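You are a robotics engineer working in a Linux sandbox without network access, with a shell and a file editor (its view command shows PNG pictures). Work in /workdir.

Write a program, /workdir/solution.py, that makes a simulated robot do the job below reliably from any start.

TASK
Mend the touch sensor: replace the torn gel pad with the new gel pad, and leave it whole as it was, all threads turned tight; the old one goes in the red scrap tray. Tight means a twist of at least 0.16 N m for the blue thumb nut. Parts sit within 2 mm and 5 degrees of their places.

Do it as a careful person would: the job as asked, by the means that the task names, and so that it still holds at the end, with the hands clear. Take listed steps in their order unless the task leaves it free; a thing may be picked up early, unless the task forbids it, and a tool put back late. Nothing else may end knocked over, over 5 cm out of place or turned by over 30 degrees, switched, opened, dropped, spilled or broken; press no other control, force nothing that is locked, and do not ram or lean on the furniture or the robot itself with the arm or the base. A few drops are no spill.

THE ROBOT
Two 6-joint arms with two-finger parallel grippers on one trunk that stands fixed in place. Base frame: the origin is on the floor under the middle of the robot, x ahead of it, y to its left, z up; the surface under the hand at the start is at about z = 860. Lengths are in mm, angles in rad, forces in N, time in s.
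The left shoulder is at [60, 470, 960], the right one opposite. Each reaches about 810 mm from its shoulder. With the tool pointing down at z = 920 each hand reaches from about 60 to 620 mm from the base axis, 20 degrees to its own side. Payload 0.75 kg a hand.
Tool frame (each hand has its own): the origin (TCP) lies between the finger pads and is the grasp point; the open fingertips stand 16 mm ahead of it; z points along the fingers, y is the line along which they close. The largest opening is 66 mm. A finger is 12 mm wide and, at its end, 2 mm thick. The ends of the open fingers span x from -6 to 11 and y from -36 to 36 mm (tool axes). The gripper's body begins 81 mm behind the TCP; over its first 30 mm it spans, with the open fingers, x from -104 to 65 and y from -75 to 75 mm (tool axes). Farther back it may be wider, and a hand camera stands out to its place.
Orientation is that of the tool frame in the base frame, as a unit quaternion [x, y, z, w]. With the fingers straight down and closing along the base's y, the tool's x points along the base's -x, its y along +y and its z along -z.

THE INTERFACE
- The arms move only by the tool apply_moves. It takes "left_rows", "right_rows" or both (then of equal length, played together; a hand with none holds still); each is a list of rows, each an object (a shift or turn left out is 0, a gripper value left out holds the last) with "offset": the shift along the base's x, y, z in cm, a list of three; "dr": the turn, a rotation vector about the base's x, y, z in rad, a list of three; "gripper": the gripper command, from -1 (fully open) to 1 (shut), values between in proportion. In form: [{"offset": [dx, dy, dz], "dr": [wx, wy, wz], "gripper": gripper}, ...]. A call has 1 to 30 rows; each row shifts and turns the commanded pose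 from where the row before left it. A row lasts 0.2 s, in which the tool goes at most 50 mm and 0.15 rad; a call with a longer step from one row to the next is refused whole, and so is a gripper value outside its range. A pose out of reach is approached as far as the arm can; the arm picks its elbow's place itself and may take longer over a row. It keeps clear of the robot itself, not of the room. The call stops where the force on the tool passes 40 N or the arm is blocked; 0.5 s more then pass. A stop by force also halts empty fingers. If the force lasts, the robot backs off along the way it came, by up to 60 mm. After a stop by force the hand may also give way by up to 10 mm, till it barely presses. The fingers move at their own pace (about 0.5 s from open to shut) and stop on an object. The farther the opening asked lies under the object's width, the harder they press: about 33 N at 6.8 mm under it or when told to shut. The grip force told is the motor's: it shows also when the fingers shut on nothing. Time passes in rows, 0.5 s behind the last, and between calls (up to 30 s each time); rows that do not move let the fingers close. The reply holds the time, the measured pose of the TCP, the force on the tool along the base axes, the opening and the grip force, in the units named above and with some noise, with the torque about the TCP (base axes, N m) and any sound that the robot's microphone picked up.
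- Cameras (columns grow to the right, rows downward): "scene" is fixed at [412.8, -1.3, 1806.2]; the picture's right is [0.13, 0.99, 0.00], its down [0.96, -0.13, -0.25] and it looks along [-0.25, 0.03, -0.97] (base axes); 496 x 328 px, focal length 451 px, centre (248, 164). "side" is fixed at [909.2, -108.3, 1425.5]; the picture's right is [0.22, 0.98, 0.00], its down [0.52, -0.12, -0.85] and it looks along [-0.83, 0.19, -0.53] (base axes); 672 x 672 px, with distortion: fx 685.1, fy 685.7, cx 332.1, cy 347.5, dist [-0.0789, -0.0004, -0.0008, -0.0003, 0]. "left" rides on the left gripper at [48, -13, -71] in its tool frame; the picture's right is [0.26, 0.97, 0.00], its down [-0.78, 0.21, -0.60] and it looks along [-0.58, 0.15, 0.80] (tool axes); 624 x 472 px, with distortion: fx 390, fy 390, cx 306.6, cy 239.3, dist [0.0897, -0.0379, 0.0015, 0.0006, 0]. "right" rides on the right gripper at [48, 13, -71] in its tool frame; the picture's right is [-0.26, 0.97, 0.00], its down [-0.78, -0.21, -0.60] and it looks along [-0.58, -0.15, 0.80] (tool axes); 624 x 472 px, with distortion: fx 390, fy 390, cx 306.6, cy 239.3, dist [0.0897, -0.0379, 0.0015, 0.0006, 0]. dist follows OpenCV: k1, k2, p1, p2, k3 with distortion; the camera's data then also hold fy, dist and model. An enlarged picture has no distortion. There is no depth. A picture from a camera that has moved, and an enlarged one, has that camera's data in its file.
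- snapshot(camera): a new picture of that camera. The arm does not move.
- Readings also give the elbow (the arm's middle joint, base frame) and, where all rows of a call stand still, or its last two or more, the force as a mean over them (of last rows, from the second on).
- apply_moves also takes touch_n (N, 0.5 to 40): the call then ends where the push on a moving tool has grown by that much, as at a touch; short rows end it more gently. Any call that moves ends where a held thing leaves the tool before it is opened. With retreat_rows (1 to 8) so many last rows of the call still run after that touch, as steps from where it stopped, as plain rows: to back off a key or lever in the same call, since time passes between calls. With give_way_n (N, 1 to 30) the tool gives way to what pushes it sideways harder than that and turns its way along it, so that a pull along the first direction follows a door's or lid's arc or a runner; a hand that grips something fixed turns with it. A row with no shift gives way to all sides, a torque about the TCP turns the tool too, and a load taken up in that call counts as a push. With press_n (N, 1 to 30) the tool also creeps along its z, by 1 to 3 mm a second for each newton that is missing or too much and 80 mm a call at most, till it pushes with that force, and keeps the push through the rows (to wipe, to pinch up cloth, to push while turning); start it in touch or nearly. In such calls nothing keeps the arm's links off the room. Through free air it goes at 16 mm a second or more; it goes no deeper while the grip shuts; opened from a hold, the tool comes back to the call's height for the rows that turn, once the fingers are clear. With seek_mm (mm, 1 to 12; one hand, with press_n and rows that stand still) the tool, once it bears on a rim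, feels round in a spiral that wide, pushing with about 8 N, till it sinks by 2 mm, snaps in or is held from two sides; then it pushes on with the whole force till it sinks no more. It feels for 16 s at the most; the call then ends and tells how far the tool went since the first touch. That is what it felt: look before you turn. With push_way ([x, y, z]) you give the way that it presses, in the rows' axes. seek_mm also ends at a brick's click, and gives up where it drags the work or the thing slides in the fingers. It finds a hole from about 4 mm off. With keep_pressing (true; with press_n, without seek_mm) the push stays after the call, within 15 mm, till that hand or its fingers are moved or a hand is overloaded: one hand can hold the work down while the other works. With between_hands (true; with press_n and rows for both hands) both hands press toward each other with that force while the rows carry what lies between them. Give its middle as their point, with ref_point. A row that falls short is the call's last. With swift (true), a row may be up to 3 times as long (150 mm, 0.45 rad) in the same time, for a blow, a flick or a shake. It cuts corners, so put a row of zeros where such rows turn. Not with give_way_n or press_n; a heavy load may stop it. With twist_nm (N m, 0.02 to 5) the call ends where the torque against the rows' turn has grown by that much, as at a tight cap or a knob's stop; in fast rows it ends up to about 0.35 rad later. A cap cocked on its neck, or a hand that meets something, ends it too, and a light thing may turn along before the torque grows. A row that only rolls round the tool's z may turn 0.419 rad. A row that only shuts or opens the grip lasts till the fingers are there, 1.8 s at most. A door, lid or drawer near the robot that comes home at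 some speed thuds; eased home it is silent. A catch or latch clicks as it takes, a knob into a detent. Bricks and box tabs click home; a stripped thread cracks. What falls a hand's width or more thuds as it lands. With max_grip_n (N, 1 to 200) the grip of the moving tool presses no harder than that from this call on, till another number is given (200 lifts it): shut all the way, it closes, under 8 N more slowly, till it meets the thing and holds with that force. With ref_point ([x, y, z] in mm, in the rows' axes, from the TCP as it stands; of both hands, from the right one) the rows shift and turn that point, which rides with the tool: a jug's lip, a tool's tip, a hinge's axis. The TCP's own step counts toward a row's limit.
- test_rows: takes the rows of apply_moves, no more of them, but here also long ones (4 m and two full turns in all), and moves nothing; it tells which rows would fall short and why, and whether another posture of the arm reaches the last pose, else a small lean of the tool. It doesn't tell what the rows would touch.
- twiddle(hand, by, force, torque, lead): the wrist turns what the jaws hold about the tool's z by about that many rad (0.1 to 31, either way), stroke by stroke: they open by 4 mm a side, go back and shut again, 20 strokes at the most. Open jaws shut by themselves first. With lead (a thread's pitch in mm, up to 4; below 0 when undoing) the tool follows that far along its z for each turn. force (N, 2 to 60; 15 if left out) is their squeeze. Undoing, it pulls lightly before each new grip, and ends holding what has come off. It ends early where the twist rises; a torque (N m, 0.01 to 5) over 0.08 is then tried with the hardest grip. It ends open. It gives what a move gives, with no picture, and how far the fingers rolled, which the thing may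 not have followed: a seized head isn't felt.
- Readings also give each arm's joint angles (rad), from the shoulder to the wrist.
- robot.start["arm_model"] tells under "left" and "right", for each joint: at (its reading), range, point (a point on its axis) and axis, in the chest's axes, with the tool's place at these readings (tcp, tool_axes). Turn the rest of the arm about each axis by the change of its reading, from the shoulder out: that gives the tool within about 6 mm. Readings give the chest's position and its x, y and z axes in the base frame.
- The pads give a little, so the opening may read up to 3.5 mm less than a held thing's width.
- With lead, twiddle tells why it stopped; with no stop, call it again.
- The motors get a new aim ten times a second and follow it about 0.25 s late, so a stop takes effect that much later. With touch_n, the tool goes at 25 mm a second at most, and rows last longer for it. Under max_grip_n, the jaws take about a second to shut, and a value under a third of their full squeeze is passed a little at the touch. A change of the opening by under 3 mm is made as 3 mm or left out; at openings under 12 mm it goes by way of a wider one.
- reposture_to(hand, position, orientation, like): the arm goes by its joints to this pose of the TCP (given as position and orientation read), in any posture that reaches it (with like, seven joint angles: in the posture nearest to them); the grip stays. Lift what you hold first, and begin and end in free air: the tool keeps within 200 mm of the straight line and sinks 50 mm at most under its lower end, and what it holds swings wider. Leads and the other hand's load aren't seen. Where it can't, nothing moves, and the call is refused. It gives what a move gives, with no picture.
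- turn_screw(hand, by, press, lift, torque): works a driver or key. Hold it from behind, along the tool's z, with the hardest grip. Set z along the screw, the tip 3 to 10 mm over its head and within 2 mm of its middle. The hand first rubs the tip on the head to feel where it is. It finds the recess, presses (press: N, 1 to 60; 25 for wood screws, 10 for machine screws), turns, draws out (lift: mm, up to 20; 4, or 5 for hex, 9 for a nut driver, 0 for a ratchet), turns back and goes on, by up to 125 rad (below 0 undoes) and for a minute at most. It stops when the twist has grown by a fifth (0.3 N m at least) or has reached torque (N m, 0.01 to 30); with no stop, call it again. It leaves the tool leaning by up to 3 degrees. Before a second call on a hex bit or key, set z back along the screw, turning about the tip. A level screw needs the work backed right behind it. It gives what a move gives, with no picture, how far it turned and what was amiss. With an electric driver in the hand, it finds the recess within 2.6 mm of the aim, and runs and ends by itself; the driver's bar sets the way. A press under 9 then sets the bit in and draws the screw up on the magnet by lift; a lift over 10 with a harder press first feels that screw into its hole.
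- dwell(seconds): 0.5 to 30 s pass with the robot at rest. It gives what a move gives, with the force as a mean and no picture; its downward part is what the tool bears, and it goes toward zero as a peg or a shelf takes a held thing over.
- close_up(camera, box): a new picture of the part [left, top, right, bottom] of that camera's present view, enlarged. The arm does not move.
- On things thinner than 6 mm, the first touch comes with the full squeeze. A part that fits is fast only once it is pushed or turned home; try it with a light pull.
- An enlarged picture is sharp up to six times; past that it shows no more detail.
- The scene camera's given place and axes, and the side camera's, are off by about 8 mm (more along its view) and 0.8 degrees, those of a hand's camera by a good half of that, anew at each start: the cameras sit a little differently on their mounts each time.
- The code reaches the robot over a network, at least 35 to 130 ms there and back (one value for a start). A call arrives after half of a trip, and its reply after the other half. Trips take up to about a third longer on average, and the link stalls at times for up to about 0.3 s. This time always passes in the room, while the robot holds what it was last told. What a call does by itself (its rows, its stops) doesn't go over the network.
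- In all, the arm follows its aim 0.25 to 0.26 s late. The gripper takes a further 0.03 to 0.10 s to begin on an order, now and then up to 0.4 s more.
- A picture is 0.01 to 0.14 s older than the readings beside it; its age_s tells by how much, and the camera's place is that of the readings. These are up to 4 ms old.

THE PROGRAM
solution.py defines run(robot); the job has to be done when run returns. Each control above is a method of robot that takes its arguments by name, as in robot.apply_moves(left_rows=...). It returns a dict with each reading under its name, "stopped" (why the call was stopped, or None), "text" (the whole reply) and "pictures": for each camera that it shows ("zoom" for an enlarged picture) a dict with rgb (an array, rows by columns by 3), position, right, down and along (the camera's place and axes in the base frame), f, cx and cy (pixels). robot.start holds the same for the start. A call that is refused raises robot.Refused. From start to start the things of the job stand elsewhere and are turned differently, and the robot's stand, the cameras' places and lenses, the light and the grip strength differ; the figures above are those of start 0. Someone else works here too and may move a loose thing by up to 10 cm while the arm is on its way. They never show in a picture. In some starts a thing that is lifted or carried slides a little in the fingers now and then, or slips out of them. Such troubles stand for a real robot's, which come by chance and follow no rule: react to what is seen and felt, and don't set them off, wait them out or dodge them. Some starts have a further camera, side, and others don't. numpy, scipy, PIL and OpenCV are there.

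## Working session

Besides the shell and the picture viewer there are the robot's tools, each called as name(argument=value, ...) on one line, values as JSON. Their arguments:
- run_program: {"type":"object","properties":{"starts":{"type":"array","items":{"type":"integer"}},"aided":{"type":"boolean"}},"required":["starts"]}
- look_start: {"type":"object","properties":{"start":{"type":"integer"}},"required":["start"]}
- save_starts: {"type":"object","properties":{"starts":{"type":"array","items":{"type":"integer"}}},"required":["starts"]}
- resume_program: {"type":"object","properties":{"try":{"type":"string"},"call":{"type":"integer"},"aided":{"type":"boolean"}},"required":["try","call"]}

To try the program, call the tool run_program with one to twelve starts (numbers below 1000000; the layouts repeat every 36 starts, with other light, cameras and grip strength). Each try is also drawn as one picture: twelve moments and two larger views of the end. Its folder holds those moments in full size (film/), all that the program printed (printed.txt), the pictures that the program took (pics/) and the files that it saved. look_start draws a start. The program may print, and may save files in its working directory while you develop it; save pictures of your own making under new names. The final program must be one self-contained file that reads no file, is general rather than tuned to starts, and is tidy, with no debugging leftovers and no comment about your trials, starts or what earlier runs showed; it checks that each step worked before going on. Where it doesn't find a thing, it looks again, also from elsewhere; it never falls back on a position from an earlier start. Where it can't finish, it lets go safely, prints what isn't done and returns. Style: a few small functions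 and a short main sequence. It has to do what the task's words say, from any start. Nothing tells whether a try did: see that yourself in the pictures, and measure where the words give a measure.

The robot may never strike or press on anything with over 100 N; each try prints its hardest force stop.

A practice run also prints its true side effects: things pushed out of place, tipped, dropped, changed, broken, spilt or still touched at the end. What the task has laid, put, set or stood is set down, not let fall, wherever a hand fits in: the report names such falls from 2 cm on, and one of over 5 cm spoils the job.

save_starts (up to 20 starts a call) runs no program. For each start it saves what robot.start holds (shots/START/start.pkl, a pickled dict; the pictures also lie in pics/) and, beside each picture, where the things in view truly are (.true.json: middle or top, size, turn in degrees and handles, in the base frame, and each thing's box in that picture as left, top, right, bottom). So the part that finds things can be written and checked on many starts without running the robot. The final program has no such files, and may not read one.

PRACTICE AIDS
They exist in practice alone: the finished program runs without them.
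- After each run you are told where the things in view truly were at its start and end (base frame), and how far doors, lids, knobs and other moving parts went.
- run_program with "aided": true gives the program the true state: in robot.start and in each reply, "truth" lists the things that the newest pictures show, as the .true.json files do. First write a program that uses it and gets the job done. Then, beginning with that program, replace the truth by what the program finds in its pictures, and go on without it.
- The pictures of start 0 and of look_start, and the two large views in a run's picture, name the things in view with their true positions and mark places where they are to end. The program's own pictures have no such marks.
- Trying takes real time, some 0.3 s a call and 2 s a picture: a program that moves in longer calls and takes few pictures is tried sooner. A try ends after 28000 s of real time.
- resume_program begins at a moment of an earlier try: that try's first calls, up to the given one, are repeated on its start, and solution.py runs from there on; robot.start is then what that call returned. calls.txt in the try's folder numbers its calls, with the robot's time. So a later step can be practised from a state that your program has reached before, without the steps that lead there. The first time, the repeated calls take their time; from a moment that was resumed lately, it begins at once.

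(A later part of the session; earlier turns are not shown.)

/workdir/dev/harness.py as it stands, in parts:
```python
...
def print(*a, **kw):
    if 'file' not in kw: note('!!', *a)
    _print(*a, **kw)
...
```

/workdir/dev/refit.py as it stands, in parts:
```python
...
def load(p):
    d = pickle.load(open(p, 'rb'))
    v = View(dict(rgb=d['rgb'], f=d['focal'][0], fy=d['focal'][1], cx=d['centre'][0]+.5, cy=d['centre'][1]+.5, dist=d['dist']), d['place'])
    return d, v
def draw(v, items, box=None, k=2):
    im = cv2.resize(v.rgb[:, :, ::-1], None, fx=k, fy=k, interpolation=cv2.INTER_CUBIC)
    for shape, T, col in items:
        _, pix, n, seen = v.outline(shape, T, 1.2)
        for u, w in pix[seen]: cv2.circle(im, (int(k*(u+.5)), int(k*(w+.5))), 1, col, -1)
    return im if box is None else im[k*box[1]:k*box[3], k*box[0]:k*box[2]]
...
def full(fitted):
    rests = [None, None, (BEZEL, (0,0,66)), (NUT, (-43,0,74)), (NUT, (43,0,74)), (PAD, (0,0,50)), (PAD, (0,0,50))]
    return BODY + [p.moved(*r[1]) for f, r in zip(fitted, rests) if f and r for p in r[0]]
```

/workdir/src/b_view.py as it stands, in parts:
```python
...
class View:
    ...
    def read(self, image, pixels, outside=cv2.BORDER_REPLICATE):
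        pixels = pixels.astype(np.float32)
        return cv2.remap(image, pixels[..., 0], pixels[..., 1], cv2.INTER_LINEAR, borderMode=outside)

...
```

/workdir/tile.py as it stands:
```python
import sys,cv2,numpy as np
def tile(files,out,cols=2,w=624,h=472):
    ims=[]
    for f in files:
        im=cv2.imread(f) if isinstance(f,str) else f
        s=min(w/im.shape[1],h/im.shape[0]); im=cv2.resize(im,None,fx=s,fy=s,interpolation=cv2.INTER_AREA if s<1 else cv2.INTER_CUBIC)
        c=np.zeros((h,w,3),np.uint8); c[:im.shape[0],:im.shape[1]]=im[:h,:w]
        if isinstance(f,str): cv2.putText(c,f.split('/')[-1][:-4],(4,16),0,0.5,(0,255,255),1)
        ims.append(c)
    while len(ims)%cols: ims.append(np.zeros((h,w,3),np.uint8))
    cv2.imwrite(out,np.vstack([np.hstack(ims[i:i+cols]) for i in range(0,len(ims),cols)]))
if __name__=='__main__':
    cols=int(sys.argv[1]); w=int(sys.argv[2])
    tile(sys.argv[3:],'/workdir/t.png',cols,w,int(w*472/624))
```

```bash
cd /workdir && cat src/e_job.py; cat dev/edit.py; cat dev/x_drop.py; cat sg.sh lg.sh sgt.sh
```

```text
# ---------------------------------------------------------------- picking and placing

def grasp(hand, thing, yaw, pitch):
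    """The tool's pose on a thing, turned about the thing's upright and pitched about the line between the fingers."""
    height = (thing.shape[0].bottom + thing.shape[0].top) / 2 if pitch else thing.hold
    pivot = thing.place @ level((0, 0, height), yaw)
    T = hand.leaning(pivot @ pose(rotation=turn([0, pitch, 0])) @ tool_at(pose(), -3 if pitch else 0), pivot)
    lowest = apply(T, grid([-2, 9], np.multiply([-0.5, 0.5], dict(thing.grips)[yaw]), [TIP]))[:, 2].min()
    return raised(T, max(0, corners(thing.shape, thing.place)[:, 2].min() + 2 - lowest))


def choose_grasp(bench, hand, thing):
    """Yaw, pitch and width of a clear grasp that is as square as can be; after misses, the choice is varied."""
    def cost(option):
        yaw, pitch, width = option
        T, whim = grasp(hand, thing, yaw, pitch), np.sin(99 * (yaw + pitch + 1) * thing.misses) * min(thing.misses, 5)
        lean = np.pi - tilt_of(T)
        askew = lean if thing is bench.old and not thing.fitted else abs(pitch) + (pitch != 0)
        awkward = abs(hand.wind(T)) / 3 + 100 * (lean > LEAN + 0.05 or abs(hand.wind(T)) > ROLL)
        return 3 * askew + awkward + (width - thing.grips[0][1]) / 6 + whim

    def points(option):
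        return apply(grasp(hand, thing, *option[:2]), hand_hull(option[2] + 13))

    pitches = np.arange(-24, 24) * np.pi / 24 if thing.seat and not thing.fitted else [0]
    options = [(yaw, pitch, width) for yaw, width in thing.grips for pitch in pitches]
    return bench.choose(options, cost, points, bench.sensor if thing.fitted else thing)


def reach_round(bench, hand, thing):
    """Bring the open fingers down on both sides of a thing."""
    whole = bench.sensor if thing.fitted else thing
    hand.jaws(66)
    bench.look_over(hand, whole, thing.misses // 2 % 2)
    yaw, pitch, width = choose_grasp(bench, hand, thing)
    hand.jaws(width + (22 if thing is bench.sensor else 13))

    def hover():
        T = grasp(hand, thing, yaw, pitch)
        return raised(T, corners(bench.shape(thing), thing.place)[:, 2].max() + 14 + TIP - T[2, 3])

    thing.misses += 1
    for _ in range(2):
        hand.travel(hover())
        bench.sight(hand, whole)
        if apart(hand.pose, hover()) < 6:
            break
    hand.glide(grasp(hand, thing, yaw, pitch))
    hand.shift([0, 0, 2])
    hand.shut_on(thing)
    thing.misses = 0


def take(bench, hand, thing):
    if hand.held is not thing:
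        reach_round(bench, hand, thing)
        hand.held, hand.grip, thing.fitted = thing, inv(hand.pose) @ thing.place, False
        hand.shift([0, 0, 35], 5)
        if not hand.feels(thing):
            raise Mishap(f"the {thing.name} slipped")


def open_up(hand):
    """Open the fingers a little, back them off, and open them wide."""
    hand.jaws(hand.opening + 13, max_grip_n=200)
    hand.shift(-35 * hand.pose[:3, 2], 8)
    hand.jaws(66)


def let_go(hand):
    thing, hand.held = hand.held, None
    thing.place = hand.pose @ hand.grip
    open_up(hand)


def carrying(hand, position, wind):
    """The tool's pose that sets the held thing down at a position: upright if the tool can lean so far, else on a face."""
    T = hand.upright(position, wind)
    axis, tilt = np.cross((T @ hand.grip)[:3, 2], [0, 0, 1]), tilt_of(T @ hand.grip)
    swing = np.clip(tilt - np.pi / 2 * np.ceil((tilt - LEAN - 0.3) / (np.pi / 2)), -LEAN, LEAN)
    T = shifted(T, np.r_[0, 0, 0, swing * axis / (norm(axis) + 1e-9)])
    T = hand.leaning(shifted(T, position - (T @ hand.grip)[:3, 3]), pose(position))
    return raised(T, position[2] - corners(hand.held.shape, T @ hand.grip)[:, 2].min())


def load(hand, T):
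    """Points on the hand and on what it holds, with the tool at T."""
    return np.vstack([apply(T, hand_hull(hand.opening + 13)), corners(hand.held.shape, T @ hand.grip)])


def set_down(bench, hand, T):
    thing = hand.held
    hand.travel(raised(T, 18))
    hand.glide(raised(T, 14), 3)
    if hand.touch_down(T) > 12:
        bench.blocked.append(T @ hand.grip)
        raise Mishap(f"something is in the way of the {thing.name}")
    let_go(hand)
    thing.lost = thing.lost or tilt_of(thing.place) > 0.3
    bench.sight(hand, thing, bench.WIDE)


def park(bench, hand, taker):
    """Set the held thing down on clear table, where the taker reaches it with ease."""
    def cost(option):
        T, wind = pose(option[0]), option[1]
        stretch = max(taker.distance(T), 430) + 5 * max(taker.distance(T), 550) + 3 * max(hand.distance(T), 580)
        return stretch / 100 + apart(T, bench.sensor.place) / 300 + abs(wind) / 5

    def points(option):
        """The room for setting it down, and as much on the far side for taking it up again."""
        near = load(hand, carrying(hand, *option))
        return np.vstack([near, (near - option[0]) * [-1, -1, 1] + option[0]])

    spots = [spot for spot in grid(np.arange(220, 600, 15), np.arange(-690, 691, 15), [TABLE - 2])
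             if 250 < hand.distance(pose(spot)) < FAR + 30 and taker.distance(pose(spot)) < FAR
             and bench.crowding(spot[None], margin=42) < 0.01 and all(apart(pose(spot), T) > 45 for T in bench.blocked)]
    option = bench.choose([(spot, wind) for spot in spots for wind in (0, -0.8, 0.8, -1.6, 1.6)], cost, points)
    set_down(bench, hand, carrying(hand, *option))


def held_squarely(hand):
    (pitch, cant, _), slide = hand.grip[:3, 2], hand.grip[:3, 3] - [0, 0, hand.held.hold + TIP]
    return (hand.grip[2, 2] < 0 and abs(pitch) < 0.09 and abs(cant) < (0.16 if hand.held.shape is PAD else 0.09)
            and norm(slide[:2]) < (3.5 if hand.held.shape is NUT else 6) and abs(slide[2]) < 4.5)


def fetch(bench, hand, part, squarely=True):
    """Get a part into this hand; it is set down and taken anew as often as its place or the way it lies asks."""
    for _ in range(6):
        giver = bench.hand_for(part, hand)
        take(bench, giver, part)
        if giver is hand and (not squarely or held_squarely(hand)):
            return
        park(bench, giver, hand)
    raise Mishap(f"the {part.name} is not to be had squarely")


def stow(bench, part):
    """See that a part stands upright on the table."""
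    for _ in range(6):
        hand = bench.hand_for(part, bench.hand)
        if hand.held is not part and tilt_of(part.place) < 0.1 and part.place[2, 3] < TABLE + 10:
            return
        take(bench, hand, part)
        park(bench, hand, bench.hand)
    raise Mishap(f"the {part.name} does not stand on the table")


def offer(bench, part, entry):
    """Bring a part over the rim that it has to pass, `entry` above its rest; gives the tool's pose at that rest."""
    hand = bench.hand
    fetch(bench, hand, part)
    bench.look_over(hand, bench.sensor)
    if not held_squarely(hand):
        raise Mishap(f"the {part.name} has slid in the fingers")

    def seated(yaw):
        return bench.sensor.place @ level(part.rest, yaw) @ inv(hand.grip)

    if part in bench.nuts:
        yaws = yaw_of(pose(rotation=DOWN) @ hand.grip) + np.array([-np.pi / 2, np.pi / 2])
        yaw = max(yaws, key=lambda yaw: (hand.wind(seated(yaw)) + 3.6) % (2 * np.pi))
    else:
        yaw = min((0, np.pi), key=lambda yaw: abs(hand.wind(seated(yaw))) + yaw / 2)
    peek = -32 * np.sign(hand.told_mount[1, 3]) * (part is bench.bezel)  # right under the bezel, little is to be seen
    hand.travel(raised(seated(yaw), entry + 28) @ pose((0, peek, 0)))
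    for scope, gap in ((bench.NEAR, 13), (bench.FINE, 2.5)):
        bench.sight(hand, bench.sensor, scope)
        hand.shift(step_to(seated(yaw), hand.pose) * [0, 0, 0, 0, 0, 1])
        goal = shifted(hand.pose, apply(bench.sensor.place, part.rest) - (hand.pose @ hand.grip)[:3, 3])
        hand.glide(raised(goal, entry + gap), 0.6)
    return goal


def fit(bench, part, entry):
    """Put a pad or the bezel in its place on the sensor, feeling for the way in where it lands on a rim."""
    hand = bench.hand
    if part.fitted:
        bench.look_over(hand, bench.sensor)
    else:
        goal = offer(bench, part, entry)
        before, gap = np.inf, hand.touch_down(goal)
        while 3 < gap < before - 2:
            hand.shift([0, 0, 0], press_n=8, seek_mm=3)
            before, gap = gap, hand.touch_down(goal)
        if gap > 4:
            raise Mishap(f"the {part.name} does not go in")
        let_go(hand)
        part.fitted = True
    bench.check_seat(part)


# ---------------------------------------------------------------- the nuts

def grip_nut(bench, nut, roll):
    """Take a new grip on a fitted nut, with the wrist at this roll; the aim leans against the sensor's creep."""
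    hand, hover = bench.hand, nut.place[2, 3] + TIP + 24
    hand.jaws(35)
    hand.back_off(hover)
    hand.roll(roll)
    hand.move(hand.upright(np.r_[nut.place[:2, 3], min(hand.pose[2, 3], hover + 15)], roll))
    bench.sight(hand, bench.sensor)
    creep = (nut.place[:3, 3] - apply(bench.home, nut.rest)) * [1, 1, 0]
    hand.glide(shifted(tool_at(nut.place, nut.hold), -(creep / 4).clip(-2, 2)))
    nut.lost = True  # till the fingers find it
    hand.shut_on(nut)
    nut.lost = False


def stroke(hand, nut, roll, **options):
    """Turn the gripped nut with the wrist, and tell whether its twist ended that."""
    before = hand.wound
    try:
        return hand.roll(roll, **options)
    finally:
        nut.turns += (hand.wound - before) / (2 * np.pi)


def lift_off(bench, nut):
    """Lift an undone nut a little, and put it back if the sensor comes along."""
    hand, start = bench.hand, bench.hand.pose
    hand.held, hand.grip, nut.fitted = nut, inv(tool_at(pose(), nut.hold)), False
    hand.back_off(start[2, 3] + 9)
    T, match = bench.measure(bench.see_held(hand), bench.sensor, bench.NEAR)
    if match < MATCH or apply(T - bench.sensor.place, nut.seat)[2] > 4:
        hand.touch_down(start)
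        hand.held, nut.fitted = None, True
        raise Mishap("the nut is still on its thread")


def undo(bench, nut):
    if nut.fitted:
        pull_near(bench)
        nut.turns = min(nut.turns, THREAD)
        while nut.turns < THREAD + 0.3:
            grip_nut(bench, nut, -ROLL)
            stroke(bench.hand, nut, ROLL)
        lift_off(bench, nut)
    stow(bench, nut)


def start_nut(bench, nut):
    """Set a nut on its stud and turn it; the weakest grip then slides off it if it has caught the thread."""
    hand = bench.hand
    if nut.fitted:
        return
    nut.turns = THREAD
    hand.touch_down(offer(bench, nut, 1))
    with suppress(Mishap):
        stroke(hand, nut, -2.85, swing=0.2, step=(0, 0, -5))
    hand.shut_on(nut, 2)
    with suppress(Mishap):
        hand.back_off(hand.pose[2, 3] + 17)
    if hand.feels(nut):
        hand.shut_on(nut)
        raise Mishap("the nut has not caught the thread")
    let_go(hand)
    nut.fitted = True
    bench.check_seat(nut)


def run_down(bench):
    """Screw the nuts down by turns, so that the bezel stays level; one that jams is started anew."""
    while (nut := max(bench.nuts, key=lambda nut: nut.turns)).turns > 0.1:
        grip_nut(bench, nut, ROLL)
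        if stroke(bench.hand, nut, max(-ROLL, ROLL - 2 * np.pi * nut.turns), twist_nm=SNUG):
            if nut.turns > 2:
                undo(bench, nut)
                raise Mishap("the nut has jammed on its thread")
            nut.turns = 0


def tighten(bench, nut, twist):
    """Turn a nut on in small steps till the wrist reads this twist; the fingers may slip round it a little short of that."""
    hand = bench.hand
    for _ in range(4):
        grip_nut(bench, nut, 1.3)
        felt = [0.0]
        while felt[-1] < twist and hand.wound > -1.3 and len(felt) < 45:
            stroke(hand, nut, hand.wound - np.clip(twist - felt[-1], 0.06, 0.2), rest=2)
            if hand.opening < 18.8:  # the nut is working its way out of the fingers
                break
            felt.append(hand.reading("wrist_torque")[2])
        if max(felt) > 0.8 * twist:
            return
    raise Mishap("the nut does not come tight")


def screw_on(bench):
    for nut in bench.nuts:
        start_nut(bench, nut)
    pull_near(bench)
    run_down(bench)
    for nut in bench.nuts:
        tighten(bench, nut, SNUG)
    for nut in bench.nuts:
        tighten(bench, nut, TIGHT)
        open_up(bench.hand)
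        bench.check_seat(nut)


# ---------------------------------------------------------------- the job

def slide_sensor(bench, step):
    """Slide the sensor over the table by its housing."""
    hand = bench.hand
    reach_round(bench, hand, bench.sensor)
    start, told, gone = hand.pose, np.zeros(3), np.zeros(3)
    for _ in range(4):
        if norm(step - gone) > 8:
            hand.shift(step - gone, 8)
            told, gone = told + step - gone, (hand.pose - start)[:3, 3] * [1, 1, 0]
    hand.shift(gone - told, 8)
    hand.jaws(66)
    bench.pulled = bench.pulled + gone
    bench.put(bench.sensor, shifted(bench.sensor.place, gone))
    hand.rise()


def sweep(bench, step):
    foot = np.vstack([np.c_[box(125, 85) * k, np.full(4, 10)] for k in grid([0, 0.5, 1], [0, 0.5, 1])])
    return np.vstack([apply(shifted(bench.sensor.place, part * step), foot) for part in (0.5, 0.75, 1)])


def far_stud(hand, T):
    return max(hand.distance(T @ level((x, 0, 0))) for x in STUDS)


def begin(bench):
    """Find the things, and choose the hand for the work."""
    bench.survey()
    guess = bench.sensor.place
    bench.hand = min(bench.hands, key=lambda hand: far_stud(hand, guess))
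    bench.look_over(bench.hand, bench.sensor)
    if apart(bench.sensor.place, guess) < 30:
        bench.realign((bench.sensor.place - guess)[:3, 3] * [1, 1, 0])
    for view in bench.hand.look_round():
        bench.map_room(view)


def pull_near(bench):
    """Pull the sensor toward the working hand if that can't stand upright over both nuts."""
    hand, sensor = bench.hand, bench.sensor
    bench.look_over(hand, sensor)
    if far_stud(hand, sensor.place) > 538:
        steps = [step for step in spread(180, 6) if far_stud(hand, shifted(sensor.place, step)) < 515]
        slide_sensor(bench, bench.choose(steps, lambda step: norm(step) / 50, lambda step: sweep(bench, step), sensor))
        bench.look_over(hand, sensor)
    bench.home = sensor.place


def push_back(bench):
    if norm(bench.pulled) > 25:
        steps = [-part * bench.pulled for part in (0.8, 0.6, 0.4, 0.2)]
        slide_sensor(bench, bench.choose(steps, lambda step: -norm(step) / 20, lambda step: sweep(bench, step), bench.sensor))


def scrap(bench):
    """Lay the torn pad in the tray."""
    def in_tray():
        return np.all(abs(corners(PAD, inv(tray.place) @ pad.place)).max(0) < [58, 46, 50])

    tray, pad = bench.tray, bench.old
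    if pad in bench.standing() and in_tray():
        return
    hand = bench.hand_for(tray, bench.hand)
    if pad.fitted:
        take(bench, bench.hand, pad)
    fetch(bench, hand, pad, squarely=False)
    bench.look_over(hand, tray)
    floor = tray.place[:3, 3] + [0, 0, 4]
    wind = bench.choose([0, -0.8, 0.8, -1.6, 1.6], abs, lambda wind: load(hand, carrying(hand, floor, wind)), tray)
    set_down(bench, hand, carrying(hand, floor, wind))
    if not in_tray():
        raise Mishap("the torn pad is not in the tray")


def recover(bench):
    """After a mishap: note what has left the fingers, get clear, and find what is lost."""
    for hand in bench.hands:
        hand.reply = bench.robot.dwell(seconds=0.5)
        if hand.held and not hand.feels(hand.held):
            hand.held.place, hand.held.lost, hand.held = level((*hand.pose[:2, 3], TABLE)), True, None
        if not hand.held and hand.opening < 64:
            open_up(hand)
        hand.rise()
        if hand.held and hand.held.lost:
            park(bench, hand, bench.hand)
    for thing in bench.things:
        if thing.lost:
            thing.fitted = False
            bench.hunt(thing)


def attempt(bench, step, *things):
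    for count in range(10):
        try:
            if count:
                recover(bench)
            step(bench, *things)
            return True
        except (Mishap, bench.robot.Refused) as trouble:
            print("Trouble:", trouble)
    return False


def retire(bench):
    """Set down whatever is still held, and take the hands away."""
    for thing in bench.things:
        thing.lost = False
    for hand in bench.hands:
        if hand.held:
            park(bench, hand, hand)
        elif hand.opening < 64:
            open_up(hand)
        hand.aside()


def plan(bench):
    first, second = bench.nuts
    return [("find the things", begin),
            ("undo the first nut", undo, first),
            ("undo the second nut", undo, second),
            ("take the bezel off", stow, bench.bezel),
            ("put the torn pad in the tray", scrap),
            ("fit the new pad", fit, bench.new, 5.6),
            ("put the bezel on", fit, bench.bezel, 15),
            ("screw the nuts on tight", screw_on),
            ("put the sensor back", push_back)]


def run(robot):
    bench = Bench(robot)
    steps = plan(bench)
    while steps and attempt(bench, *steps[0][1:]):
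        steps.pop(0)
    attempt(bench, retire)
    print("Not done: " + "; ".join(step[0] for step in steps) if steps else "The sensor is mended.")
def edit(p,*pairs):
    p='/workdir/src/'+p; s=open(p).read()
    for a,b in pairs:
        assert s.count(a)==1,(p,a,s.count(a)); s=s.replace(a,b)
    open(p,'w').write(s)
def between(p,a,b,new):
    p='/workdir/src/'+p; s=open(p).read(); i=s.index(a); j=s.index(b,i+1) if b else len(s)
    open(p,'w').write(s[:i]+new+s[j:])

def span(p,a,b):
    s=open('/workdir/src/'+p).read(); i=s.index(a); return s[i:s.index(b,i+1)]
_play, _drop = Hand.play, dict(rng=None, held=None, left=None, count=0, done=[])
def play(self, rows, **options):
    D = _drop
    if D['rng'] is None: D['rng'] = np.random.default_rng(int(abs(self.robot.start['left_position'][0] * 10 + self.robot.start['right_position'][1] * 1000)) + SEED)
    if self.held is None:
        if D['held'] and D['held'][0] is self: D['held'] = None
    elif D['held'] is None or D['held'][1] is not self.held:
        D['held'] = self, self.held
        p = {'nut': .15, 'bezel': .2, 'new pad': .8, 'torn pad': .7}[self.held.name] * (D['done'].count(self.held) == 0) * (D['count'] < 3)
        D['left'] = int(D['rng'].integers(1, 9)) if D['rng'].random() < p else None
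    if self.held and D['left'] is not None and not options and 'offset' in rows[0]:
        D['left'] -= 1
        if D['left'] < 0:
            D['left'] = None; D['count'] += 1; D['done'].append(self.held); k = int(D['rng'].integers(0, len(rows) + 1))
            if k: _play(self, rows[:k])
            _play(self, [{'gripper': 1 - (self.opening + 6) / 33}]); _play(self, [{'gripper': 1}])
            raise Mishap(f"TEST DROP {self.held.name} at {self.pose[:3, 3] - [0, 0, 876]}")
    return _play(self, rows, **options)
Hand.play = play
SEED = 0
#!/bin/bash
# sg.sh RUN [FROM TO] -> compact sights, steps and troubles without the nut strokes
./lg.sh $1 | grep -v grip_nut | awk -v a=${2:-0} -v b=${3:-9999} '/^SIGHT/{n=substr($2,1,3)+0} /^===/{n=$NF+0} n>=a&&n<=b' | sed -E 's/ skew \[([^]]*)\]/ sk[\1]/; s/  +/ /g; s/\[ /[/g; s/^SIGHT //; s/ -?0\. ?\]/]/; s/look_over/look/; s/reach_round/rr/g' | cut -c1-175
#!/bin/bash
# lg.sh RUN  -> sights and steps ; lg.sh RUN A B -> all lines of calls A..B
f=$(ls -d /workdir/runs/$1*/ | head -1)log.txt
if [ -z "$2" ]; then grep -E "^(SIGHT|===|!!)" $f | sed -E 's/ tilt -?0.0 -?0.0\]/]/; s/<[a-z_]+ m/ m/' | cut -c1-200
else awk -v a=$2 -v b=$3 '/^  [0-9]/{n=$1} /^SIGHT/{n=substr($2,1,3)+0} n>=a&&n<=b' $f | sed -E 's/ r\[0. 0. 0.\] //; s/ tilt -?0.0 -?0.0\]/]/; s/ d\[0 0 0\]//; s/<[a-z_]+ (d\[|\{|->)/ \1/; s/  +/ /g; s/stopped in row/row/; s/\((left|right) hand\): //' | cut -c1-${4:-190}; fi
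#!/bin/bash
# sgt.sh RUN FROM TO NAME -> sights with the true place of NAME
awk -v a=$2 -v b=$3 -v name="$4" '/^SIGHT/{n=substr($2,1,3)+0} /^  [0-9]/{n=$1} n>=a&&n<=b{ if(/^   truth/){ i=index($0," " name " ["); if(i){s=substr($0,i+length(name)+1); print "      true" substr(s,1,index(s,";")-1)} } else if(/^(SIGHT|!! T)/) print }' runs/$1/log.txt | sed -E 's/ skew \[([^]]*)\]//; s/ moved \[[^]]*\]//; s/  +/ /g; s/\[ /[/g; s/^SIGHT //; s/look_over/look/; s/reach_round/rr/g; s/ tilt -?0.0 -?0.0\]/]/; s/<[a-z_]+ m/ m/' | awk '/^ true/{printf "%s",$0; next}{printf "\n%s",substr($0,1,150)}END{print ""}'
```

```bash
cd /workdir && cat dev/harness.py && cat dev/refit.py && cat /tmp/u18.py /tmp/u19.py && ls runs | tail -30 | tr '\n' ' '
```

```text
# ================================================================ development harness
import pickle, sys, traceback, time
np.set_printoptions(precision=1, suppress=True, linewidth=250)
_log = open('log.txt', 'w'); _pic = [0]
def note(*a): print(*[round(float(x), 2) if isinstance(x, (float, np.floating)) else x for x in a], file=_log, flush=True)
def brief(T): return f"[{T[0,3]:.1f} {T[1,3]:.1f} {T[2,3]-860:.1f} yaw {np.degrees(yaw_of(T)):.1f} tilt {np.degrees(T[0,2]):.1f} {np.degrees(T[1,2]):.1f}]"
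def callers():
    f, names = sys._getframe(2), []
    while f and len(names) < 3:
        if f.f_code.co_name not in ('play', 'shift', '<lambda>', 'call', 'call2', 'wrapped'): names.append(f.f_code.co_name)
        f = f.f_back
    return '<'.join(names)
_cpu = [time.process_time()]
class Proxy:
    def __init__(self, robot, start, count): self._r, self.start, self.Refused, self.count, self.truth = robot, start, robot.Refused, count, None
    def __getattr__(self, name):
        def call(**kw):
            cpu = time.process_time() - _cpu[0]
            if cpu > 2.5: note(f'!! cpu {cpu:.1f} before {callers()}')
            try: return call2(**kw)
            finally: _cpu[0] = time.process_time()
        def call2(**kw):
            r = getattr(self._r, name)(**kw); self.count += 1; self.truth = r.get('truth')
            if name == 'snapshot': return r
            for h in ('left', 'right'):
                if h + '_rows' in kw or kw.get('hand') == h:
                    rows = kw.get(h + '_rows', []); g = lambda k: np.array(r[f'{h}_{k}'])
                    off = 10 * np.sum([x.get('offset', [0, 0, 0]) for x in rows], 0); dr = np.sum([x.get('dr', [0, 0, 0]) for x in rows], 0)
                    R = Rotation.from_quat(g('orientation')).as_matrix(); opts = {k: v for k, v in kw.items() if not k.endswith('_rows')}
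                    more = ' | '.join(l for l in r['text'].split('\n') if l and not l.startswith(('left', 'right', 'chest', 't:')))
                    note(f"  {self.count} t{r['t']:.0f} {h[0]} {callers()} d{off} r{np.degrees(dr)} {opts or ''} -> p{g('position') - [0,0,876]} z{np.degrees(R[:2,2])} q{g('joint angles')[6]:.2f} f{g('contact_force')} tz{g('wrist_torque')[2]:.2f} w{g('gripper_width')} g{g('finger_force')}", more[:230])
            return r
        return call
_fits = []
_locate = View.locate
def locate(self, shape, starts, shifts, doubt, *a, **kw):
    T, m = _locate(self, shape, starts, shifts, doubt, *a, **kw)
    _fits.append(dict(view=self, place=self.place, shape=shape, starts=starts, shifts=shifts, doubt=doubt, T=T, match=m, free=self.free.copy())); return T, m
View.locate = locate
def overlay(fits, name):
    im = fits[-1]['view'].rgb[:, :, ::-1].copy()
    best = {}
    for k in fits:
        key = id(k['shape'][0]), len(k['shape']), k['shifts'].shape if len(best) == 0 else 0
        if key not in best or k['match'] > best[key]['match']: best[key] = k
    for k in best.values():
        v = k['view']
        if isinstance(k['shape'][0], Finger): continue
        free, v.free, place, v.place = v.free, k['free'], v.place, k['place']; _, pix, n, seen = v.outline(k['shape'], k['T'], 1.2); v.free, v.place = free, place
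        if seen.any():
            off, st = v.edge_near(pix[seen], n[seen], 2)
            for (u, w), g in zip(pix[seen], (abs(off) < 1) & (st > .054)): cv2.circle(im, (int(u + .5), int(w + .5)), 0 if g else 1, (0, 255, 255) if g else (0, 0, 255), -1)
    cv2.imwrite(name + '.jpg', im, [1, 92])
_sight = Bench.sight
def sight(self, hand, thing, *a, **kw):
    del _fits[:]; before = thing.place
    try: return _sight(self, hand, thing, *a, **kw)
    finally:
        if _fits:
            name = f"{self.robot.count:03d}_{thing.name.replace(' ', '_')}"; overlay(_fits, name); v = _fits[-1]['view']
            pickle.dump(dict(rgb=v.rgb, place=v.place, focal=v.focal, centre=v.centre, dist=v.distortion, tool=v.tool, w=hand.opening, thing=thing.name, held=hand.held and hand.held.name,
                fitted=[t.fitted for t in self.things], truth=self.robot.truth, fits=[{k: x for k, x in f.items() if k not in ('view', 'shape')} for f in _fits if not isinstance(f['shape'][0], Finger)]), open(name + '.pkl', 'wb'))
            note(f"SIGHT {name} {callers()} m", [round(float(f['match']), 2) for f in _fits], brief(thing.place), 'moved', (thing.place - before)[:3, 3], 'skew', np.degrees(Rotation.from_matrix(hand.skew).as_rotvec()),
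                 *(('grip', hand.grip[:3, 3], 'tilt', np.degrees(hand.grip[:2, 2])) if hand.held else ()))
            if self.robot.truth: note('   truth', *[f"{t['name'][:9]} {t['centre']} {t['yaw']} {t['tilt']};" for t in self.robot.truth if t['name'] in ('sensor body', 'bezel', 'blue thumb nut', 'gel pad', 'torn gel pad')])
Bench.sight = sight
_check = Bench.check_seat
def check_seat(self, part):
    ok = False
    try: _check(self, part); ok = True
    finally:
        k = _fits[-1]
        if k['shape'] is part.shape:
            before = k['starts'][0]; seated = k['view'].fit(part.shape, before, [0.3, 0.3, 0.15, 0.003, 0.003, 0.01], (3, 2))[1]
            if not ok: overlay([k], f"{self.robot.count:03d}_seat_{part.name.replace(' ', '_')}")
            d = inv(before) @ k['T']; note(f"SIGHT {self.robot.count:03d}_seat {part.name} m", seated, k['match'], 'off', d[:3, 3], 'tilt', np.degrees(d[:2, 2]))
Bench.check_seat = check_seat
def dump(bench):
    return dict(count=bench.robot.count, things=[{k: v for k, v in t.__dict__.items() if k in ("place", "lost", "turns", "fitted", "misses")} for t in bench.things],
        hands=[dict({k: v for k, v in h.__dict__.items() if k in ('skew', 'aim', 'mount', 'grip')}, held=bench.things.index(h.held) if h.held else None) for h in bench.hands],
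        bench={k: v for k, v in bench.__dict__.items() if isinstance(v, (np.ndarray, float, int)) or k == 'blocked'}, hand=bench.hands.index(bench.hand) if bench.hand else None, start=bench.robot.start)
def restore(robot, k):
    bench = Bench(Proxy(robot, k['start'], k['count'])); bench.__dict__.update(k['bench'])
    reply = robot.start if 'left_position' in robot.start else bench.robot.dwell(seconds=.5)
    for t, d in zip(bench.things, k['things']): t.__dict__.update(d)
    for h, d in zip(bench.hands, k['hands']): h.__dict__.update(d); h.held = None if d['held'] is None else bench.things[d['held']]; h.reply = reply
    bench.hand = None if k['hand'] is None else bench.hands[k['hand']]
    return bench
def zoom(bench, p, tag, half=55):
    pic = bench.robot.start['pictures'].get('side')
    if pic:
        u, v = np.clip(View(pic, camera_place(pic)).project(np.array([p], float))[0], half, 672 - half)
        r = bench.robot.close_up(camera='side', box=[int(u - half), int(v - half), int(u + half), int(v + half)])
        cv2.imwrite(f'{bench.robot.count:03d}_side_{tag}.jpg', r['pictures']['zoom']['rgb'][:, :, ::-1], [1, 92])
_print = print
def print(*a, **kw):
    if 'file' not in kw: note('!!', *a)
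    _print(*a, **kw)
def run(robot):
    first = 0
    if RESUME: first = RESUME[1]; bench = restore(robot, pickle.load(open(f'/workdir/runs/{RESUME[0]}/ck{first}.pkl', 'rb')))
    else: bench = Bench(Proxy(robot, {k: v for k, v in robot.start.items() if k != 'truth'}, 0))
    try:
        for i, (name, *step) in enumerate(plan(bench)):
            if i < first: continue
            pickle.dump(dump(bench), open(f'ck{i}.pkl', 'wb')); note(f'=== STEP {i} {name} (call {bench.robot.count})')
            if i == STOP: return
            if not attempt(bench, *step): print('Not done:', name); break
        else: print('The sensor is mended.')
        pickle.dump(dump(bench), open('ck99.pkl', 'wb')); note(f'=== END (call {bench.robot.count})')
        EXTRA(bench)
        attempt(bench, retire)
    except Exception: print(traceback.format_exc()[-900:])
import sys, pickle, glob, numpy as np, cv2
exec(''.join(open(f'/workdir/src/{n}.py').read() for n in ('a_geometry','b_view','c_hand','d_bench')))
np.set_printoptions(precision=1, suppress=True, linewidth=200)
SH = {'torn pad': PAD, 'new pad': PAD, 'bezel': BEZEL, 'nut': NUT, 'tray': TRAY}
def load(p):
    d = pickle.load(open(p, 'rb'))
    v = View(dict(rgb=d['rgb'], f=d['focal'][0], fy=d['focal'][1], cx=d['centre'][0]+.5, cy=d['centre'][1]+.5, dist=d['dist']), d['place'])
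    return d, v
def draw(v, items, box=None, k=2):
    im = cv2.resize(v.rgb[:, :, ::-1], None, fx=k, fy=k, interpolation=cv2.INTER_CUBIC)
    for shape, T, col in items:
        _, pix, n, seen = v.outline(shape, T, 1.2)
        for u, w in pix[seen]: cv2.circle(im, (int(k*(u+.5)), int(k*(w+.5))), 1, col, -1)
    return im if box is None else im[k*box[1]:k*box[3], k*box[0]:k*box[2]]
def unswing(d, v):
    """camera pose at the time of the fits"""
    mount = inv(d['tool']) @ d['place']
    return mount
def full(fitted):
    rests = [None, None, (BEZEL, (0,0,66)), (NUT, (-43,0,74)), (NUT, (43,0,74)), (PAD, (0,0,50)), (PAD, (0,0,50))]
    return BODY + [p.moved(*r[1]) for f, r in zip(fitted, rests) if f and r for p in r[0]]
exec(open('/workdir/dev/refit.py').read())
import re
for p in sorted(glob.glob('runs/034_start*/[0-9]*_sensor.pkl')):
    d,v=load(p)
    if d['held']!='nut' or len(d['fits'])<2 or abs(d['fits'][1]['shifts']).max()>3.1: continue
    N,S=d['fits'][0]['T'],d['fits'][1]['T']; mid=apply(N,[0,0,6.5])
    s=[t for t in d['truth'] if t['name']=='sensor body'][0]; n=max((t for t in d['truth'] if t['name']=='blue thumb nut'),key=lambda t:t['centre'][2]); b=[t for t in d['truth'] if t['name']=='bezel'][0]
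    St=level(np.subtract(s['centre'],[0,0,40.5]),np.radians(s['yaw']))
    if St[:3,0]@S[:3,0]<0: St=St@level(yaw=np.pi)
    est=apply(inv(S),mid); tru=apply(inv(St),n['centre'])
    log=open(p.rsplit('/',1)[0]+'/log.txt').read(); i=log.index('SIGHT '+p[-14:-4] if p[-15]=='/' else 'SIGHT '+p[-15:-4]); rest=log[i:]; j=rest.index('back_off<start_nut'); ok='not caught' not in '\n'.join(rest[j:].split('\n')[:4])
    td=re.findall(r'touch_down<start_nut.*?p\[([^\]]*)\] z\[([^\]]*)\]',rest[:j])[-1]; pos=np.array(td[0].split(),float)+[0,0,876]
    land=apply(inv(S),N[:3,3]+pos-d['tool'][:3,3])
    print(p[14:-11],'OK ' if ok else 'BAD','est-true',est-tru,'landed',land*[1,1,1]-[43*np.sign(land[0]),0,0],'tilt est',np.degrees((inv(S)@N)[:2,2]),'true',n['tilt'],f"m {d['fits'][0]['match']:.2f} {d['fits'][1]['match']:.2f}")
exec(open('/workdir/dev/refit.py').read())
import collections
E=collections.defaultdict(list)
for p in sorted(glob.glob('runs/03[34]_start*/[0-9]*_sensor.pkl')):
    d,v=load(p)
    if not d['held'] or len(d['fits'])<2 or abs(d['fits'][1]['shifts']).max()>13 or d['fits'][1]['match']<.5: continue
    name,h={'nut':('blue thumb nut',6.5),'bezel':('bezel',4),'new pad':('gel pad',13.3)}.get(d['held'],(0,0))
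    if not name: continue
    N,S=d['fits'][0]['T'],d['fits'][1]['T']; mid=apply(N,[0,0,h])
    s=[t for t in d['truth'] if t['name']=='sensor body'][0]; n=max((t for t in d['truth'] if t['name']==name),key=lambda t:t['centre'][2])
    St=level([*s['centre'][:2],860],np.radians(s['yaw']))
    if St[:3,0]@S[:3,0]<0: St=St@level(yaw=np.pi)
    e=apply(inv(S),mid)-apply(inv(St),n['centre']); e=d['tool'][:3,:3].T@S[:3,:3]@e
    side=np.sign((inv(d['tool'])@S)[1,3])*(d['held']=='nut'); hand=np.sign((inv(d['tool'])@d['place'])[1,3])
    if norm(e)<8: E[d['held'],side,p[5:17],hand].append(e)
for k in sorted(E):
    if k[0]=='nut': print(k[1:],len(E[k]),np.mean(E[k],0))
for part in ('nut','bezel','new pad'):
  for side in ((-1,1) if part=='nut' else (0,)):
    a=np.array([np.mean(x,0) for k,x in E.items() if k[:2]==(part,side)]); print(part,side,len(a),'median',np.median(a,0),'sd',a.std(0))
028_start117 028_start118 028_start119 028_start121 028_start123 028_start124 028_start125 028_start126 028_start130 028_start131 028_start133 028_start137 033_start124 033_start134 033_start140 033_start141 033_start143 033_start144 033_start146 033_start147 033_start150 033_start152 034_start124 034_start140 034_start141 034_start144 034_start146 034_start150 034_start152 034_start158 
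```

```bash
cd /workdir && for r in runs/02[7-9]* runs/03*; do echo "$r: $(grep -h '^Trouble' $r/printed.txt | sed 's/Trouble: //' | cut -c1-50 | sort | uniq -c | sort -rn | awk '{$1=$1};1' | tr '\n' ';')"; done
```

```text
runs/027_start73: 
runs/027_start86: 
runs/027_start96: 1 the torn pad is not where it was;
runs/027_start99: 1 the left hand stopped in row 1 (left hand): the he;1 the bezel has slid in the fingers;
runs/028_start117: 1 the nut has slid in the fingers;
runs/028_start118: 1 the nut is not where it was;1 the left hand stopped in row 5 (left hand): the he;
runs/028_start119: 
runs/028_start121: 1 the right hand stopped in row 1 (right hand): the;1 the left hand stopped in row 10 (left hand): the h;
runs/028_start123: 
runs/028_start124: 20 there is no room;
runs/028_start125: 
runs/028_start126: 1 the new pad does not go in;
runs/028_start130: 4 the nut does not sit in its place;
runs/028_start131: 1 the nut does not sit in its place;1 the new pad does not sit in its place;1 the left hand stopped in row 3 (left hand): the he;
runs/028_start133: 
runs/028_start137: 1 the left hand stopped in row 13 (left hand): the f;
runs/033_start124: 6 the left hand stopped in row 1 (left hand): the fo;2 something is in the way of the left hand;1 the torn pad is not where it was;1 the new pad is not where it was;1 TEST DROP torn pad at [308.7 -23.9 143.6];1 TEST DROP new pad at [400. 140.1 89.7];1 TEST DROP bezel at [380.2 225.6 130.1];
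runs/033_start134: 1 TEST DROP bezel at [428.9 421.2 132.1];
runs/033_start140: 4 the bezel does not go in;1 the left hand stopped in row 12 (left hand): the h;1 TEST DROP nut at [403.5 280.8 134. ];1 TEST DROP nut at [385.6 139.5 118.5];1 TEST DROP new pad at [390. 164.8 97.6];
runs/033_start141: 9 the torn pad is not where it was;1 TEST DROP torn pad at [358.4 176. 135.1];
runs/033_start143: 1 the nut has not caught the thread;1 TEST DROP nut at [292.5 151.2 29.7];1 TEST DROP nut at [292.1 211.8 21.3];1 TEST DROP bezel at [411.6 344.7 24.3];
runs/033_start144: 5 the torn pad is not to be found;4 the torn pad is not where it was;1 TEST DROP torn pad at [327. 51.9 139. ];1 TEST DROP nut at [341.2 94.7 137.2];1 TEST DROP nut at [278.8 212.3 18.4];
runs/033_start146: 8 the new pad is not where it was;1 the fingers missed the new pad;1 TEST DROP new pad at [409.2 110.7 93.9];1 TEST DROP bezel at [357.4 315.5 27.3];
runs/033_start147: 2 the left hand stopped in row 5 (left hand): the he;1 the new pad has slid in the fingers;1 the left hand stopped in row 12 (left hand): the h;1 TEST DROP nut at [308.7 136. 20.5];1 TEST DROP new pad at [440.1 270. 58.7];1 TEST DROP bezel at [448. 94.9 123.9];
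runs/033_start150: 8 the new pad is not where it was;1 the fingers missed the new pad;1 TEST DROP nut at [ 371.1 -254.3 122.9];1 TEST DROP new pad at [412.1 148.9 141.4];1 TEST DROP bezel at [ 352.6 -330.3 23.2];
runs/033_start152: 7 the right hand stopped in row 1 (right hand): the;3 something is in the way of the right hand;1 the new pad is not where it was;1 TEST DROP nut at [ 474. -210.2 77.4];1 TEST DROP new pad at [307.7 121.5 26.3];
runs/034_start124: 7 the nut has not caught the thread;1 the torn pad is not where it was;1 the nut has slid in the fingers;1 the left hand stopped in row 1 (left hand): the fo;1 TEST DROP torn pad at [355.6 -20.2 109. ];1 TEST DROP new pad at [480.8 222.6 141.1];1 TEST DROP bezel at [406.6 206.7 127.7];
runs/034_start140: 2 the bezel does not go in;1 the fingers missed the nut;1 the bezel has slid in the fingers;1 TEST DROP nut at [384.7 138.2 120.3];1 TEST DROP new pad at [266.1 228.2 134. ];1 TEST DROP bezel at [383.3 217.2 134.2];
runs/034_start141: 8 the torn pad is not to be found;1 the torn pad is not where it was;1 TEST DROP torn pad at [359. 177.4 138.3];
runs/034_start144: 1 the left hand stopped in row 6 (left hand): the he;1 the left hand stopped in row 5 (left hand): the he;1 TEST DROP torn pad at [ 274.7 -103.6 135.6];1 TEST DROP nut at [337.9 199.1 30.2];1 TEST DROP new pad at [324.5 56.7 131.6];
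runs/034_start146: 12 something is in the way of the new pad;3 the new pad is not where it was;1 the fingers missed the new pad;1 TEST DROP torn pad at [335.1 -94.2 35.3];1 TEST DROP new pad at [419.4 151.4 139.9];1 TEST DROP bezel at [353. 316.3 24. ];
runs/034_start150: 7 the new pad is not where it was;1 TEST DROP torn pad at [ 446. -205.9 131.4];1 TEST DROP new pad at [314.8 31.2 124. ];
runs/034_start152: 1 TEST DROP torn pad at [ 373.4 -235.5 30.2];1 TEST DROP new pad at [308.4 16.1 24. ];
runs/034_start158: 10 something is in the way of the torn pad;1 the right hand stopped in row 10 (right hand): the;1 TEST DROP nut at [ 368.2 -378.4 26. ];
```

```bash
cd /workdir && python3 /tmp/u18.py; python3 /tmp/u19.py | tail -32
```

```text
124/618 BAD est-true [-2.1 -0.4 -3.9] landed [ 0.2  0.3 77.9] tilt est [-2.3  2.3] true 2 m 0.92 0.64
124/676 BAD est-true [-2.5 -1.  -3.1] landed [-0.3  0.  78.2] tilt est [-2.5  1.4] true 1 m 0.86 0.62
124/698 BAD est-true [-2.  -0.5 -3.3] landed [ 0.9 -0.  78.7] tilt est [-1.   2.2] true 2 m 0.93 0.65
124/721 BAD est-true [-2.4 -0.3 -3.5] landed [ 0.4  0.6 78.1] tilt est [-1.7  2.3] true 3 m 0.92 0.66
124/742 BAD est-true [-2.1 -0.5 -3.4] landed [ 0.3  0.1 78.1] tilt est [-1.7  2.7] true 3 m 0.90 0.62
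124/767 OK  est-true [-2.  -1.  -3.5] landed [-1.3 -0.3 77.2] tilt est [-1.2  1.9] true 2 m 0.92 0.65
124/808 BAD est-true [-0.6 -0.8 -1.2] landed [ 0.4  0.4 80.6] tilt est [-0.8 -1.4] true 0 m 0.89 0.83
124/841 BAD est-true [-1.4 -1.4 -0.6] landed [-0.2  0.2 80.7] tilt est [-0.5 -0.9] true 1 m 0.93 0.83
124/866 OK  est-true [-1.3 -1.2 -0.5] landed [-0.4 -1.  79.5] tilt est [-0.2 -1.9] true 2 m 0.87 0.82
140/666 OK  est-true [-1.2 -1.  -0.9] landed [-0.5 -0.6 80.4] tilt est [-6.5  0.3] true 6 m 1.00 0.74
140/713 OK  est-true [-0.3 -0.7 -0.3] landed [ 0.   0.5 80.3] tilt est [-0.8 -2. ] true 2 m 0.97 0.87
144/522 OK  est-true [ 0.6 -1.2 -0.8] landed [ 0.8 -0.3 79.3] tilt est [-2.2  0.4] true 2 m 0.99 0.79
144/592 OK  est-true [ 0.4 -0.5 -0.7] landed [ 0.3 -0.3 78.8] tilt est [ 0.4 -3.9] true 5 m 1.00 0.79
150/844 OK  est-true [ 0.6 -0.3 -0.4] landed [ 0.5  0.3 80.2] tilt est [-0.9 -1.5] true 1 m 1.00 0.68
150/888 OK  est-true [-1.4 -0.6 -0.5] landed [-1.6 -0.5 79.9] tilt est [0.4 0.7] true 2 m 1.00 0.76
152/477 OK  est-true [-0.5 -1.7 -2.4] landed [-0.8  0.  77.8] tilt est [ 0.2 -1.6] true 1 m 1.00 0.62
152/514 OK  est-true [-1.1 -1.3 -1.4] landed [-1.  -0.1 78.9] tilt est [ 0.9 -2.4] true 2 m 1.00 0.81
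(np.float64(-1.0), '033_start134', np.float64(-1.0)) 2 [-1.6 -0.4  0. ]
(np.float64(-1.0), '033_start140', np.float64(-1.0)) 2 [ 0.8 -0.   0.8]
(np.float64(-1.0), '033_start143', np.float64(-1.0)) 2 [0.2 0.5 0.2]
(np.float64(-1.0), '033_start147', np.float64(-1.0)) 2 [-1.1  1.3 -0.1]
(np.float64(-1.0), '034_start124', np.float64(-1.0)) 6 [-1.  -1.4  0.1]
(np.float64(-1.0), '034_start140', np.float64(-1.0)) 2 [-0.7 -0.7 -0.4]
(np.float64(-1.0), '034_start144', np.float64(-1.0)) 2 [-0.5  0.   0.3]
(np.float64(-1.0), '034_start150', np.float64(1.0)) 2 [ 0.7 -0.9 -0.1]
(np.float64(-1.0), '034_start152', np.float64(1.0)) 2 [-1.1 -1.3  0.9]
(np.float64(1.0), '033_start134', np.float64(-1.0)) 2 [-0.3  1.   0.5]
(np.float64(1.0), '033_start140', np.float64(-1.0)) 2 [-0.4  0.  -0.1]
(np.float64(1.0), '033_start143', np.float64(-1.0)) 4 [ 1.2 -0.  -0.1]
(np.float64(1.0), '033_start147', np.float64(-1.0)) 2 [-1.2  0.9 -0. ]
(np.float64(1.0), '034_start124', np.float64(-1.0)) 12 [-0.2 -2.3  2.9]
(np.float64(1.0), '034_start140', np.float64(-1.0)) 2 [-1.5 -1.4  0.5]
(np.float64(1.0), '034_start144', np.float64(-1.0)) 2 [-1.3  0.8  0.4]
(np.float64(1.0), '034_start150', np.float64(1.0)) 2 [ 0.5  1.3 -0.4]
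(np.float64(1.0), '034_start152', np.float64(1.0)) 2 [-1.7 -0.4  1.6]
nut -1 9 median [-0.7 -0.4  0.1] sd [0.8 0.8 0.4]
nut 1 9 median [-0.4  0.   0.4] sd [0.9 1.1 1. ]
bezel 0 9 median [ 0.3 -0.1  1. ] sd [0.4 0.3 0.9]
new pad 0 12 median [-0.  -0.3  0. ] sd [0.4 0.4 0.3]
```

```bash
cd /workdir && ls runs/034_start124/ | grep -E "^6[01]|^80" ; python3 tile.py 2 620 runs/034_start124/61[3-8]_sensor.jpg runs/034_start124/80[3-8]_sensor.jpg
```

```text
608_sensor.jpg
608_sensor.pkl
611_sensor.jpg
611_sensor.pkl
618_sensor.jpg
618_sensor.pkl
802_sensor.jpg
802_sensor.pkl
808_sensor.jpg
808_sensor.pkl
```

View /workdir/t.png

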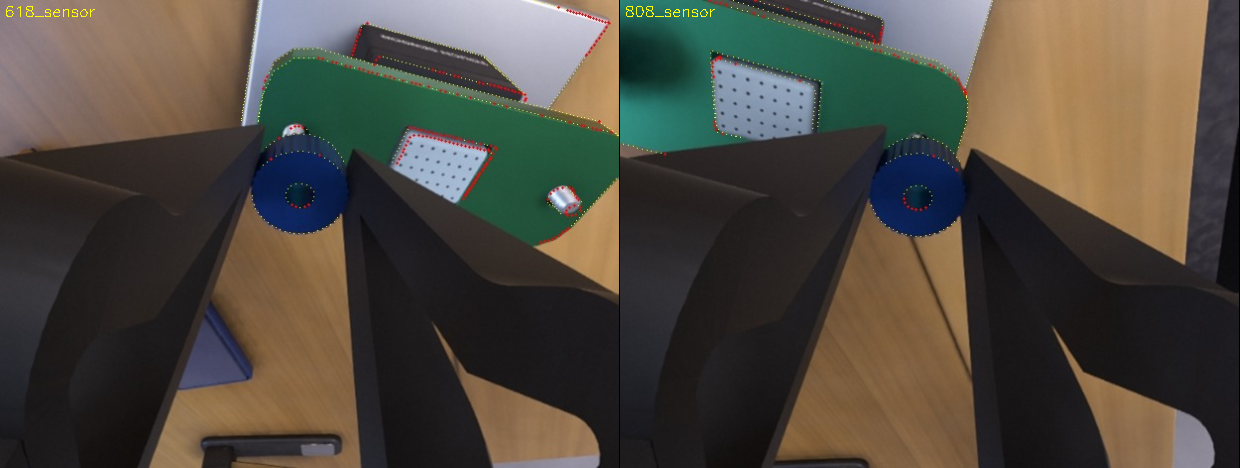

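```bash
cd /workdir && cat > /tmp/v1.py <<'EOF'
exec(open('/workdir/dev/refit.py').read())
d,v=load('runs/034_start124/611_sensor.pkl')
for t in d['truth']: print(t)
print([ (f['match'], abs(f['shifts']).max()) for f in d['fits']])
ims=[]
for p in ('runs/034_start124/611_sensor.pkl','runs/034_start124/802_sensor.pkl','runs/034_start152/471_sensor.pkl'):
    try: d,v=load(p)
    except Exception as e: print(e); continue
    f=d['fits'][1]; v.place=f['place']; v.free=f['free']
    ims.append(draw(v,[(full(d['fitted']),f['T'],(0,255,255))],box=(180,0,624,260),k=3))
cv2.imwrite('t.png',np.vstack(ims[:2]))
EOF
python3 /tmp/v1.py
```

```text
{'name': 'sensor body', 'centre': [404.0, 145.0, 900.0], 'size': [125.0, 85.0, 81.0], 'yaw': -33.0, 'tilt': 0, 'foot_top_z': [860.0, 941.0]}
{'name': 'gel pad', 'centre': [404.0, 145.0, 923.0], 'size': [36.0, 30.0, 27.0], 'yaw': -33.0, 'tilt': 0, 'foot_top_z': [910.0, 937.0]}
{'name': 'bezel', 'centre': [404.0, 146.0, 930.0], 'size': [110.0, 44.0, 8.0], 'yaw': -33.0, 'tilt': 0, 'foot_top_z': [926.0, 934.0]}
{'name': 'blue thumb nut', 'centre': [354.0, 303.0, 866.0], 'size': [22.0, 22.0, 13.0], 'yaw': -63.0, 'tilt': 0, 'foot_top_z': [860.0, 873.0]}
{'name': 'blue thumb nut', 'centre': [442.0, 122.0, 979.0], 'size': [22.0, 22.0, 13.0], 'yaw': 49.0, 'tilt': 2, 'foot_top_z': [972.0, 986.0]}
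{'name': 'torn gel pad', 'centre': [407.0, -66.0, 881.0], 'size': [36.0, 30.0, 27.0], 'yaw': 120.0, 'tilt': 114, 'foot_top_z': [859.0, 903.0]}
{'name': 'red scrap tray', 'top': [411.0, -78.0, 864.0], 'size': [104.0, 79.0], 'yaw': -77.0}
{'name': 'rubber stamp', 'centre': [590.0, 150.0, 899.0], 'size': [62.0, 32.0, 78.0], 'yaw': -82.0, 'tilt': 0, 'foot_top_z': [860.0, 938.0], 'handles': [[590.0, 150.0, 921.0]]}
{'name': 'scrap tray', 'centre': [411.0, -78.0, 873.0], 'size': [110.0, 85.0, 26.0], 'yaw': -77.0, 'tilt': 0, 'foot_top_z': [860.0, 886.0]}
{'name': 'ink pad', 'centre': [590.0, 290.0, 866.0], 'size': [100.0, 70.0, 12.0], 'yaw': -94.0, 'tilt': 0, 'foot_top_z': [860.0, 872.0]}
{'name': 'kitchen scale tare button', 'centre': [557.0, -92.0, 879.0], 'handles': [[557.0, -92.0, 881.0]], 'moves': 'slides', 'axis': [0.0, 0.0, -1.0], 'now': -0.0, 'shut_open': [0.0, 2.0]}
{'name': 'kitchen scale', 'centre': [645.0, -40.0, 869.0], 'size': [170.0, 220.0, 18.0], 'yaw': -92.0, 'tilt': 0, 'foot_top_z': [860.0, 878.0]}
{'name': 'pen pot', 'centre': [745.0, 160.0, 909.0], 'size': [80.0, 80.0, 98.0], 'yaw': -90.0, 'tilt': 0, 'foot_top_z': [860.0, 958.0]}
{'name': 'stapler arm', 'centre': [601.0, 480.0, 901.0], 'handles': [[561.0, 490.0, 916.0]], 'moves': 'turns', 'axis': [-0.26, -0.97, 0.0], 'pivot': [657.0, 465.0, 884.0], 'now': -0.0, 'shut_open': [0.0, 9.0]}
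{'name': 'stapler', 'centre': [600.0, 480.0, 876.0], 'size': [150.0, 38.0, 32.0], 'yaw': -15.0, 'tilt': 0, 'foot_top_z': [860.0, 892.0]}
{'name': 'label printer switch', 'centre': [882.0, 78.0, 950.0], 'moves': 'turns', 'axis': [0.0, 1.0, 0.0], 'pivot': [882.0, 78.0, 948.0], 'now': -10.0, 'shut_open': [-10.0, 10.0]}
[(np.float64(0.8947368421052632), np.float64(8.911104451972136)), (np.float64(0.648686030428769), np.float64(12.0))]
[Errno 2] No such file or directory: 'runs/034_start152/471_sensor.pkl'
```

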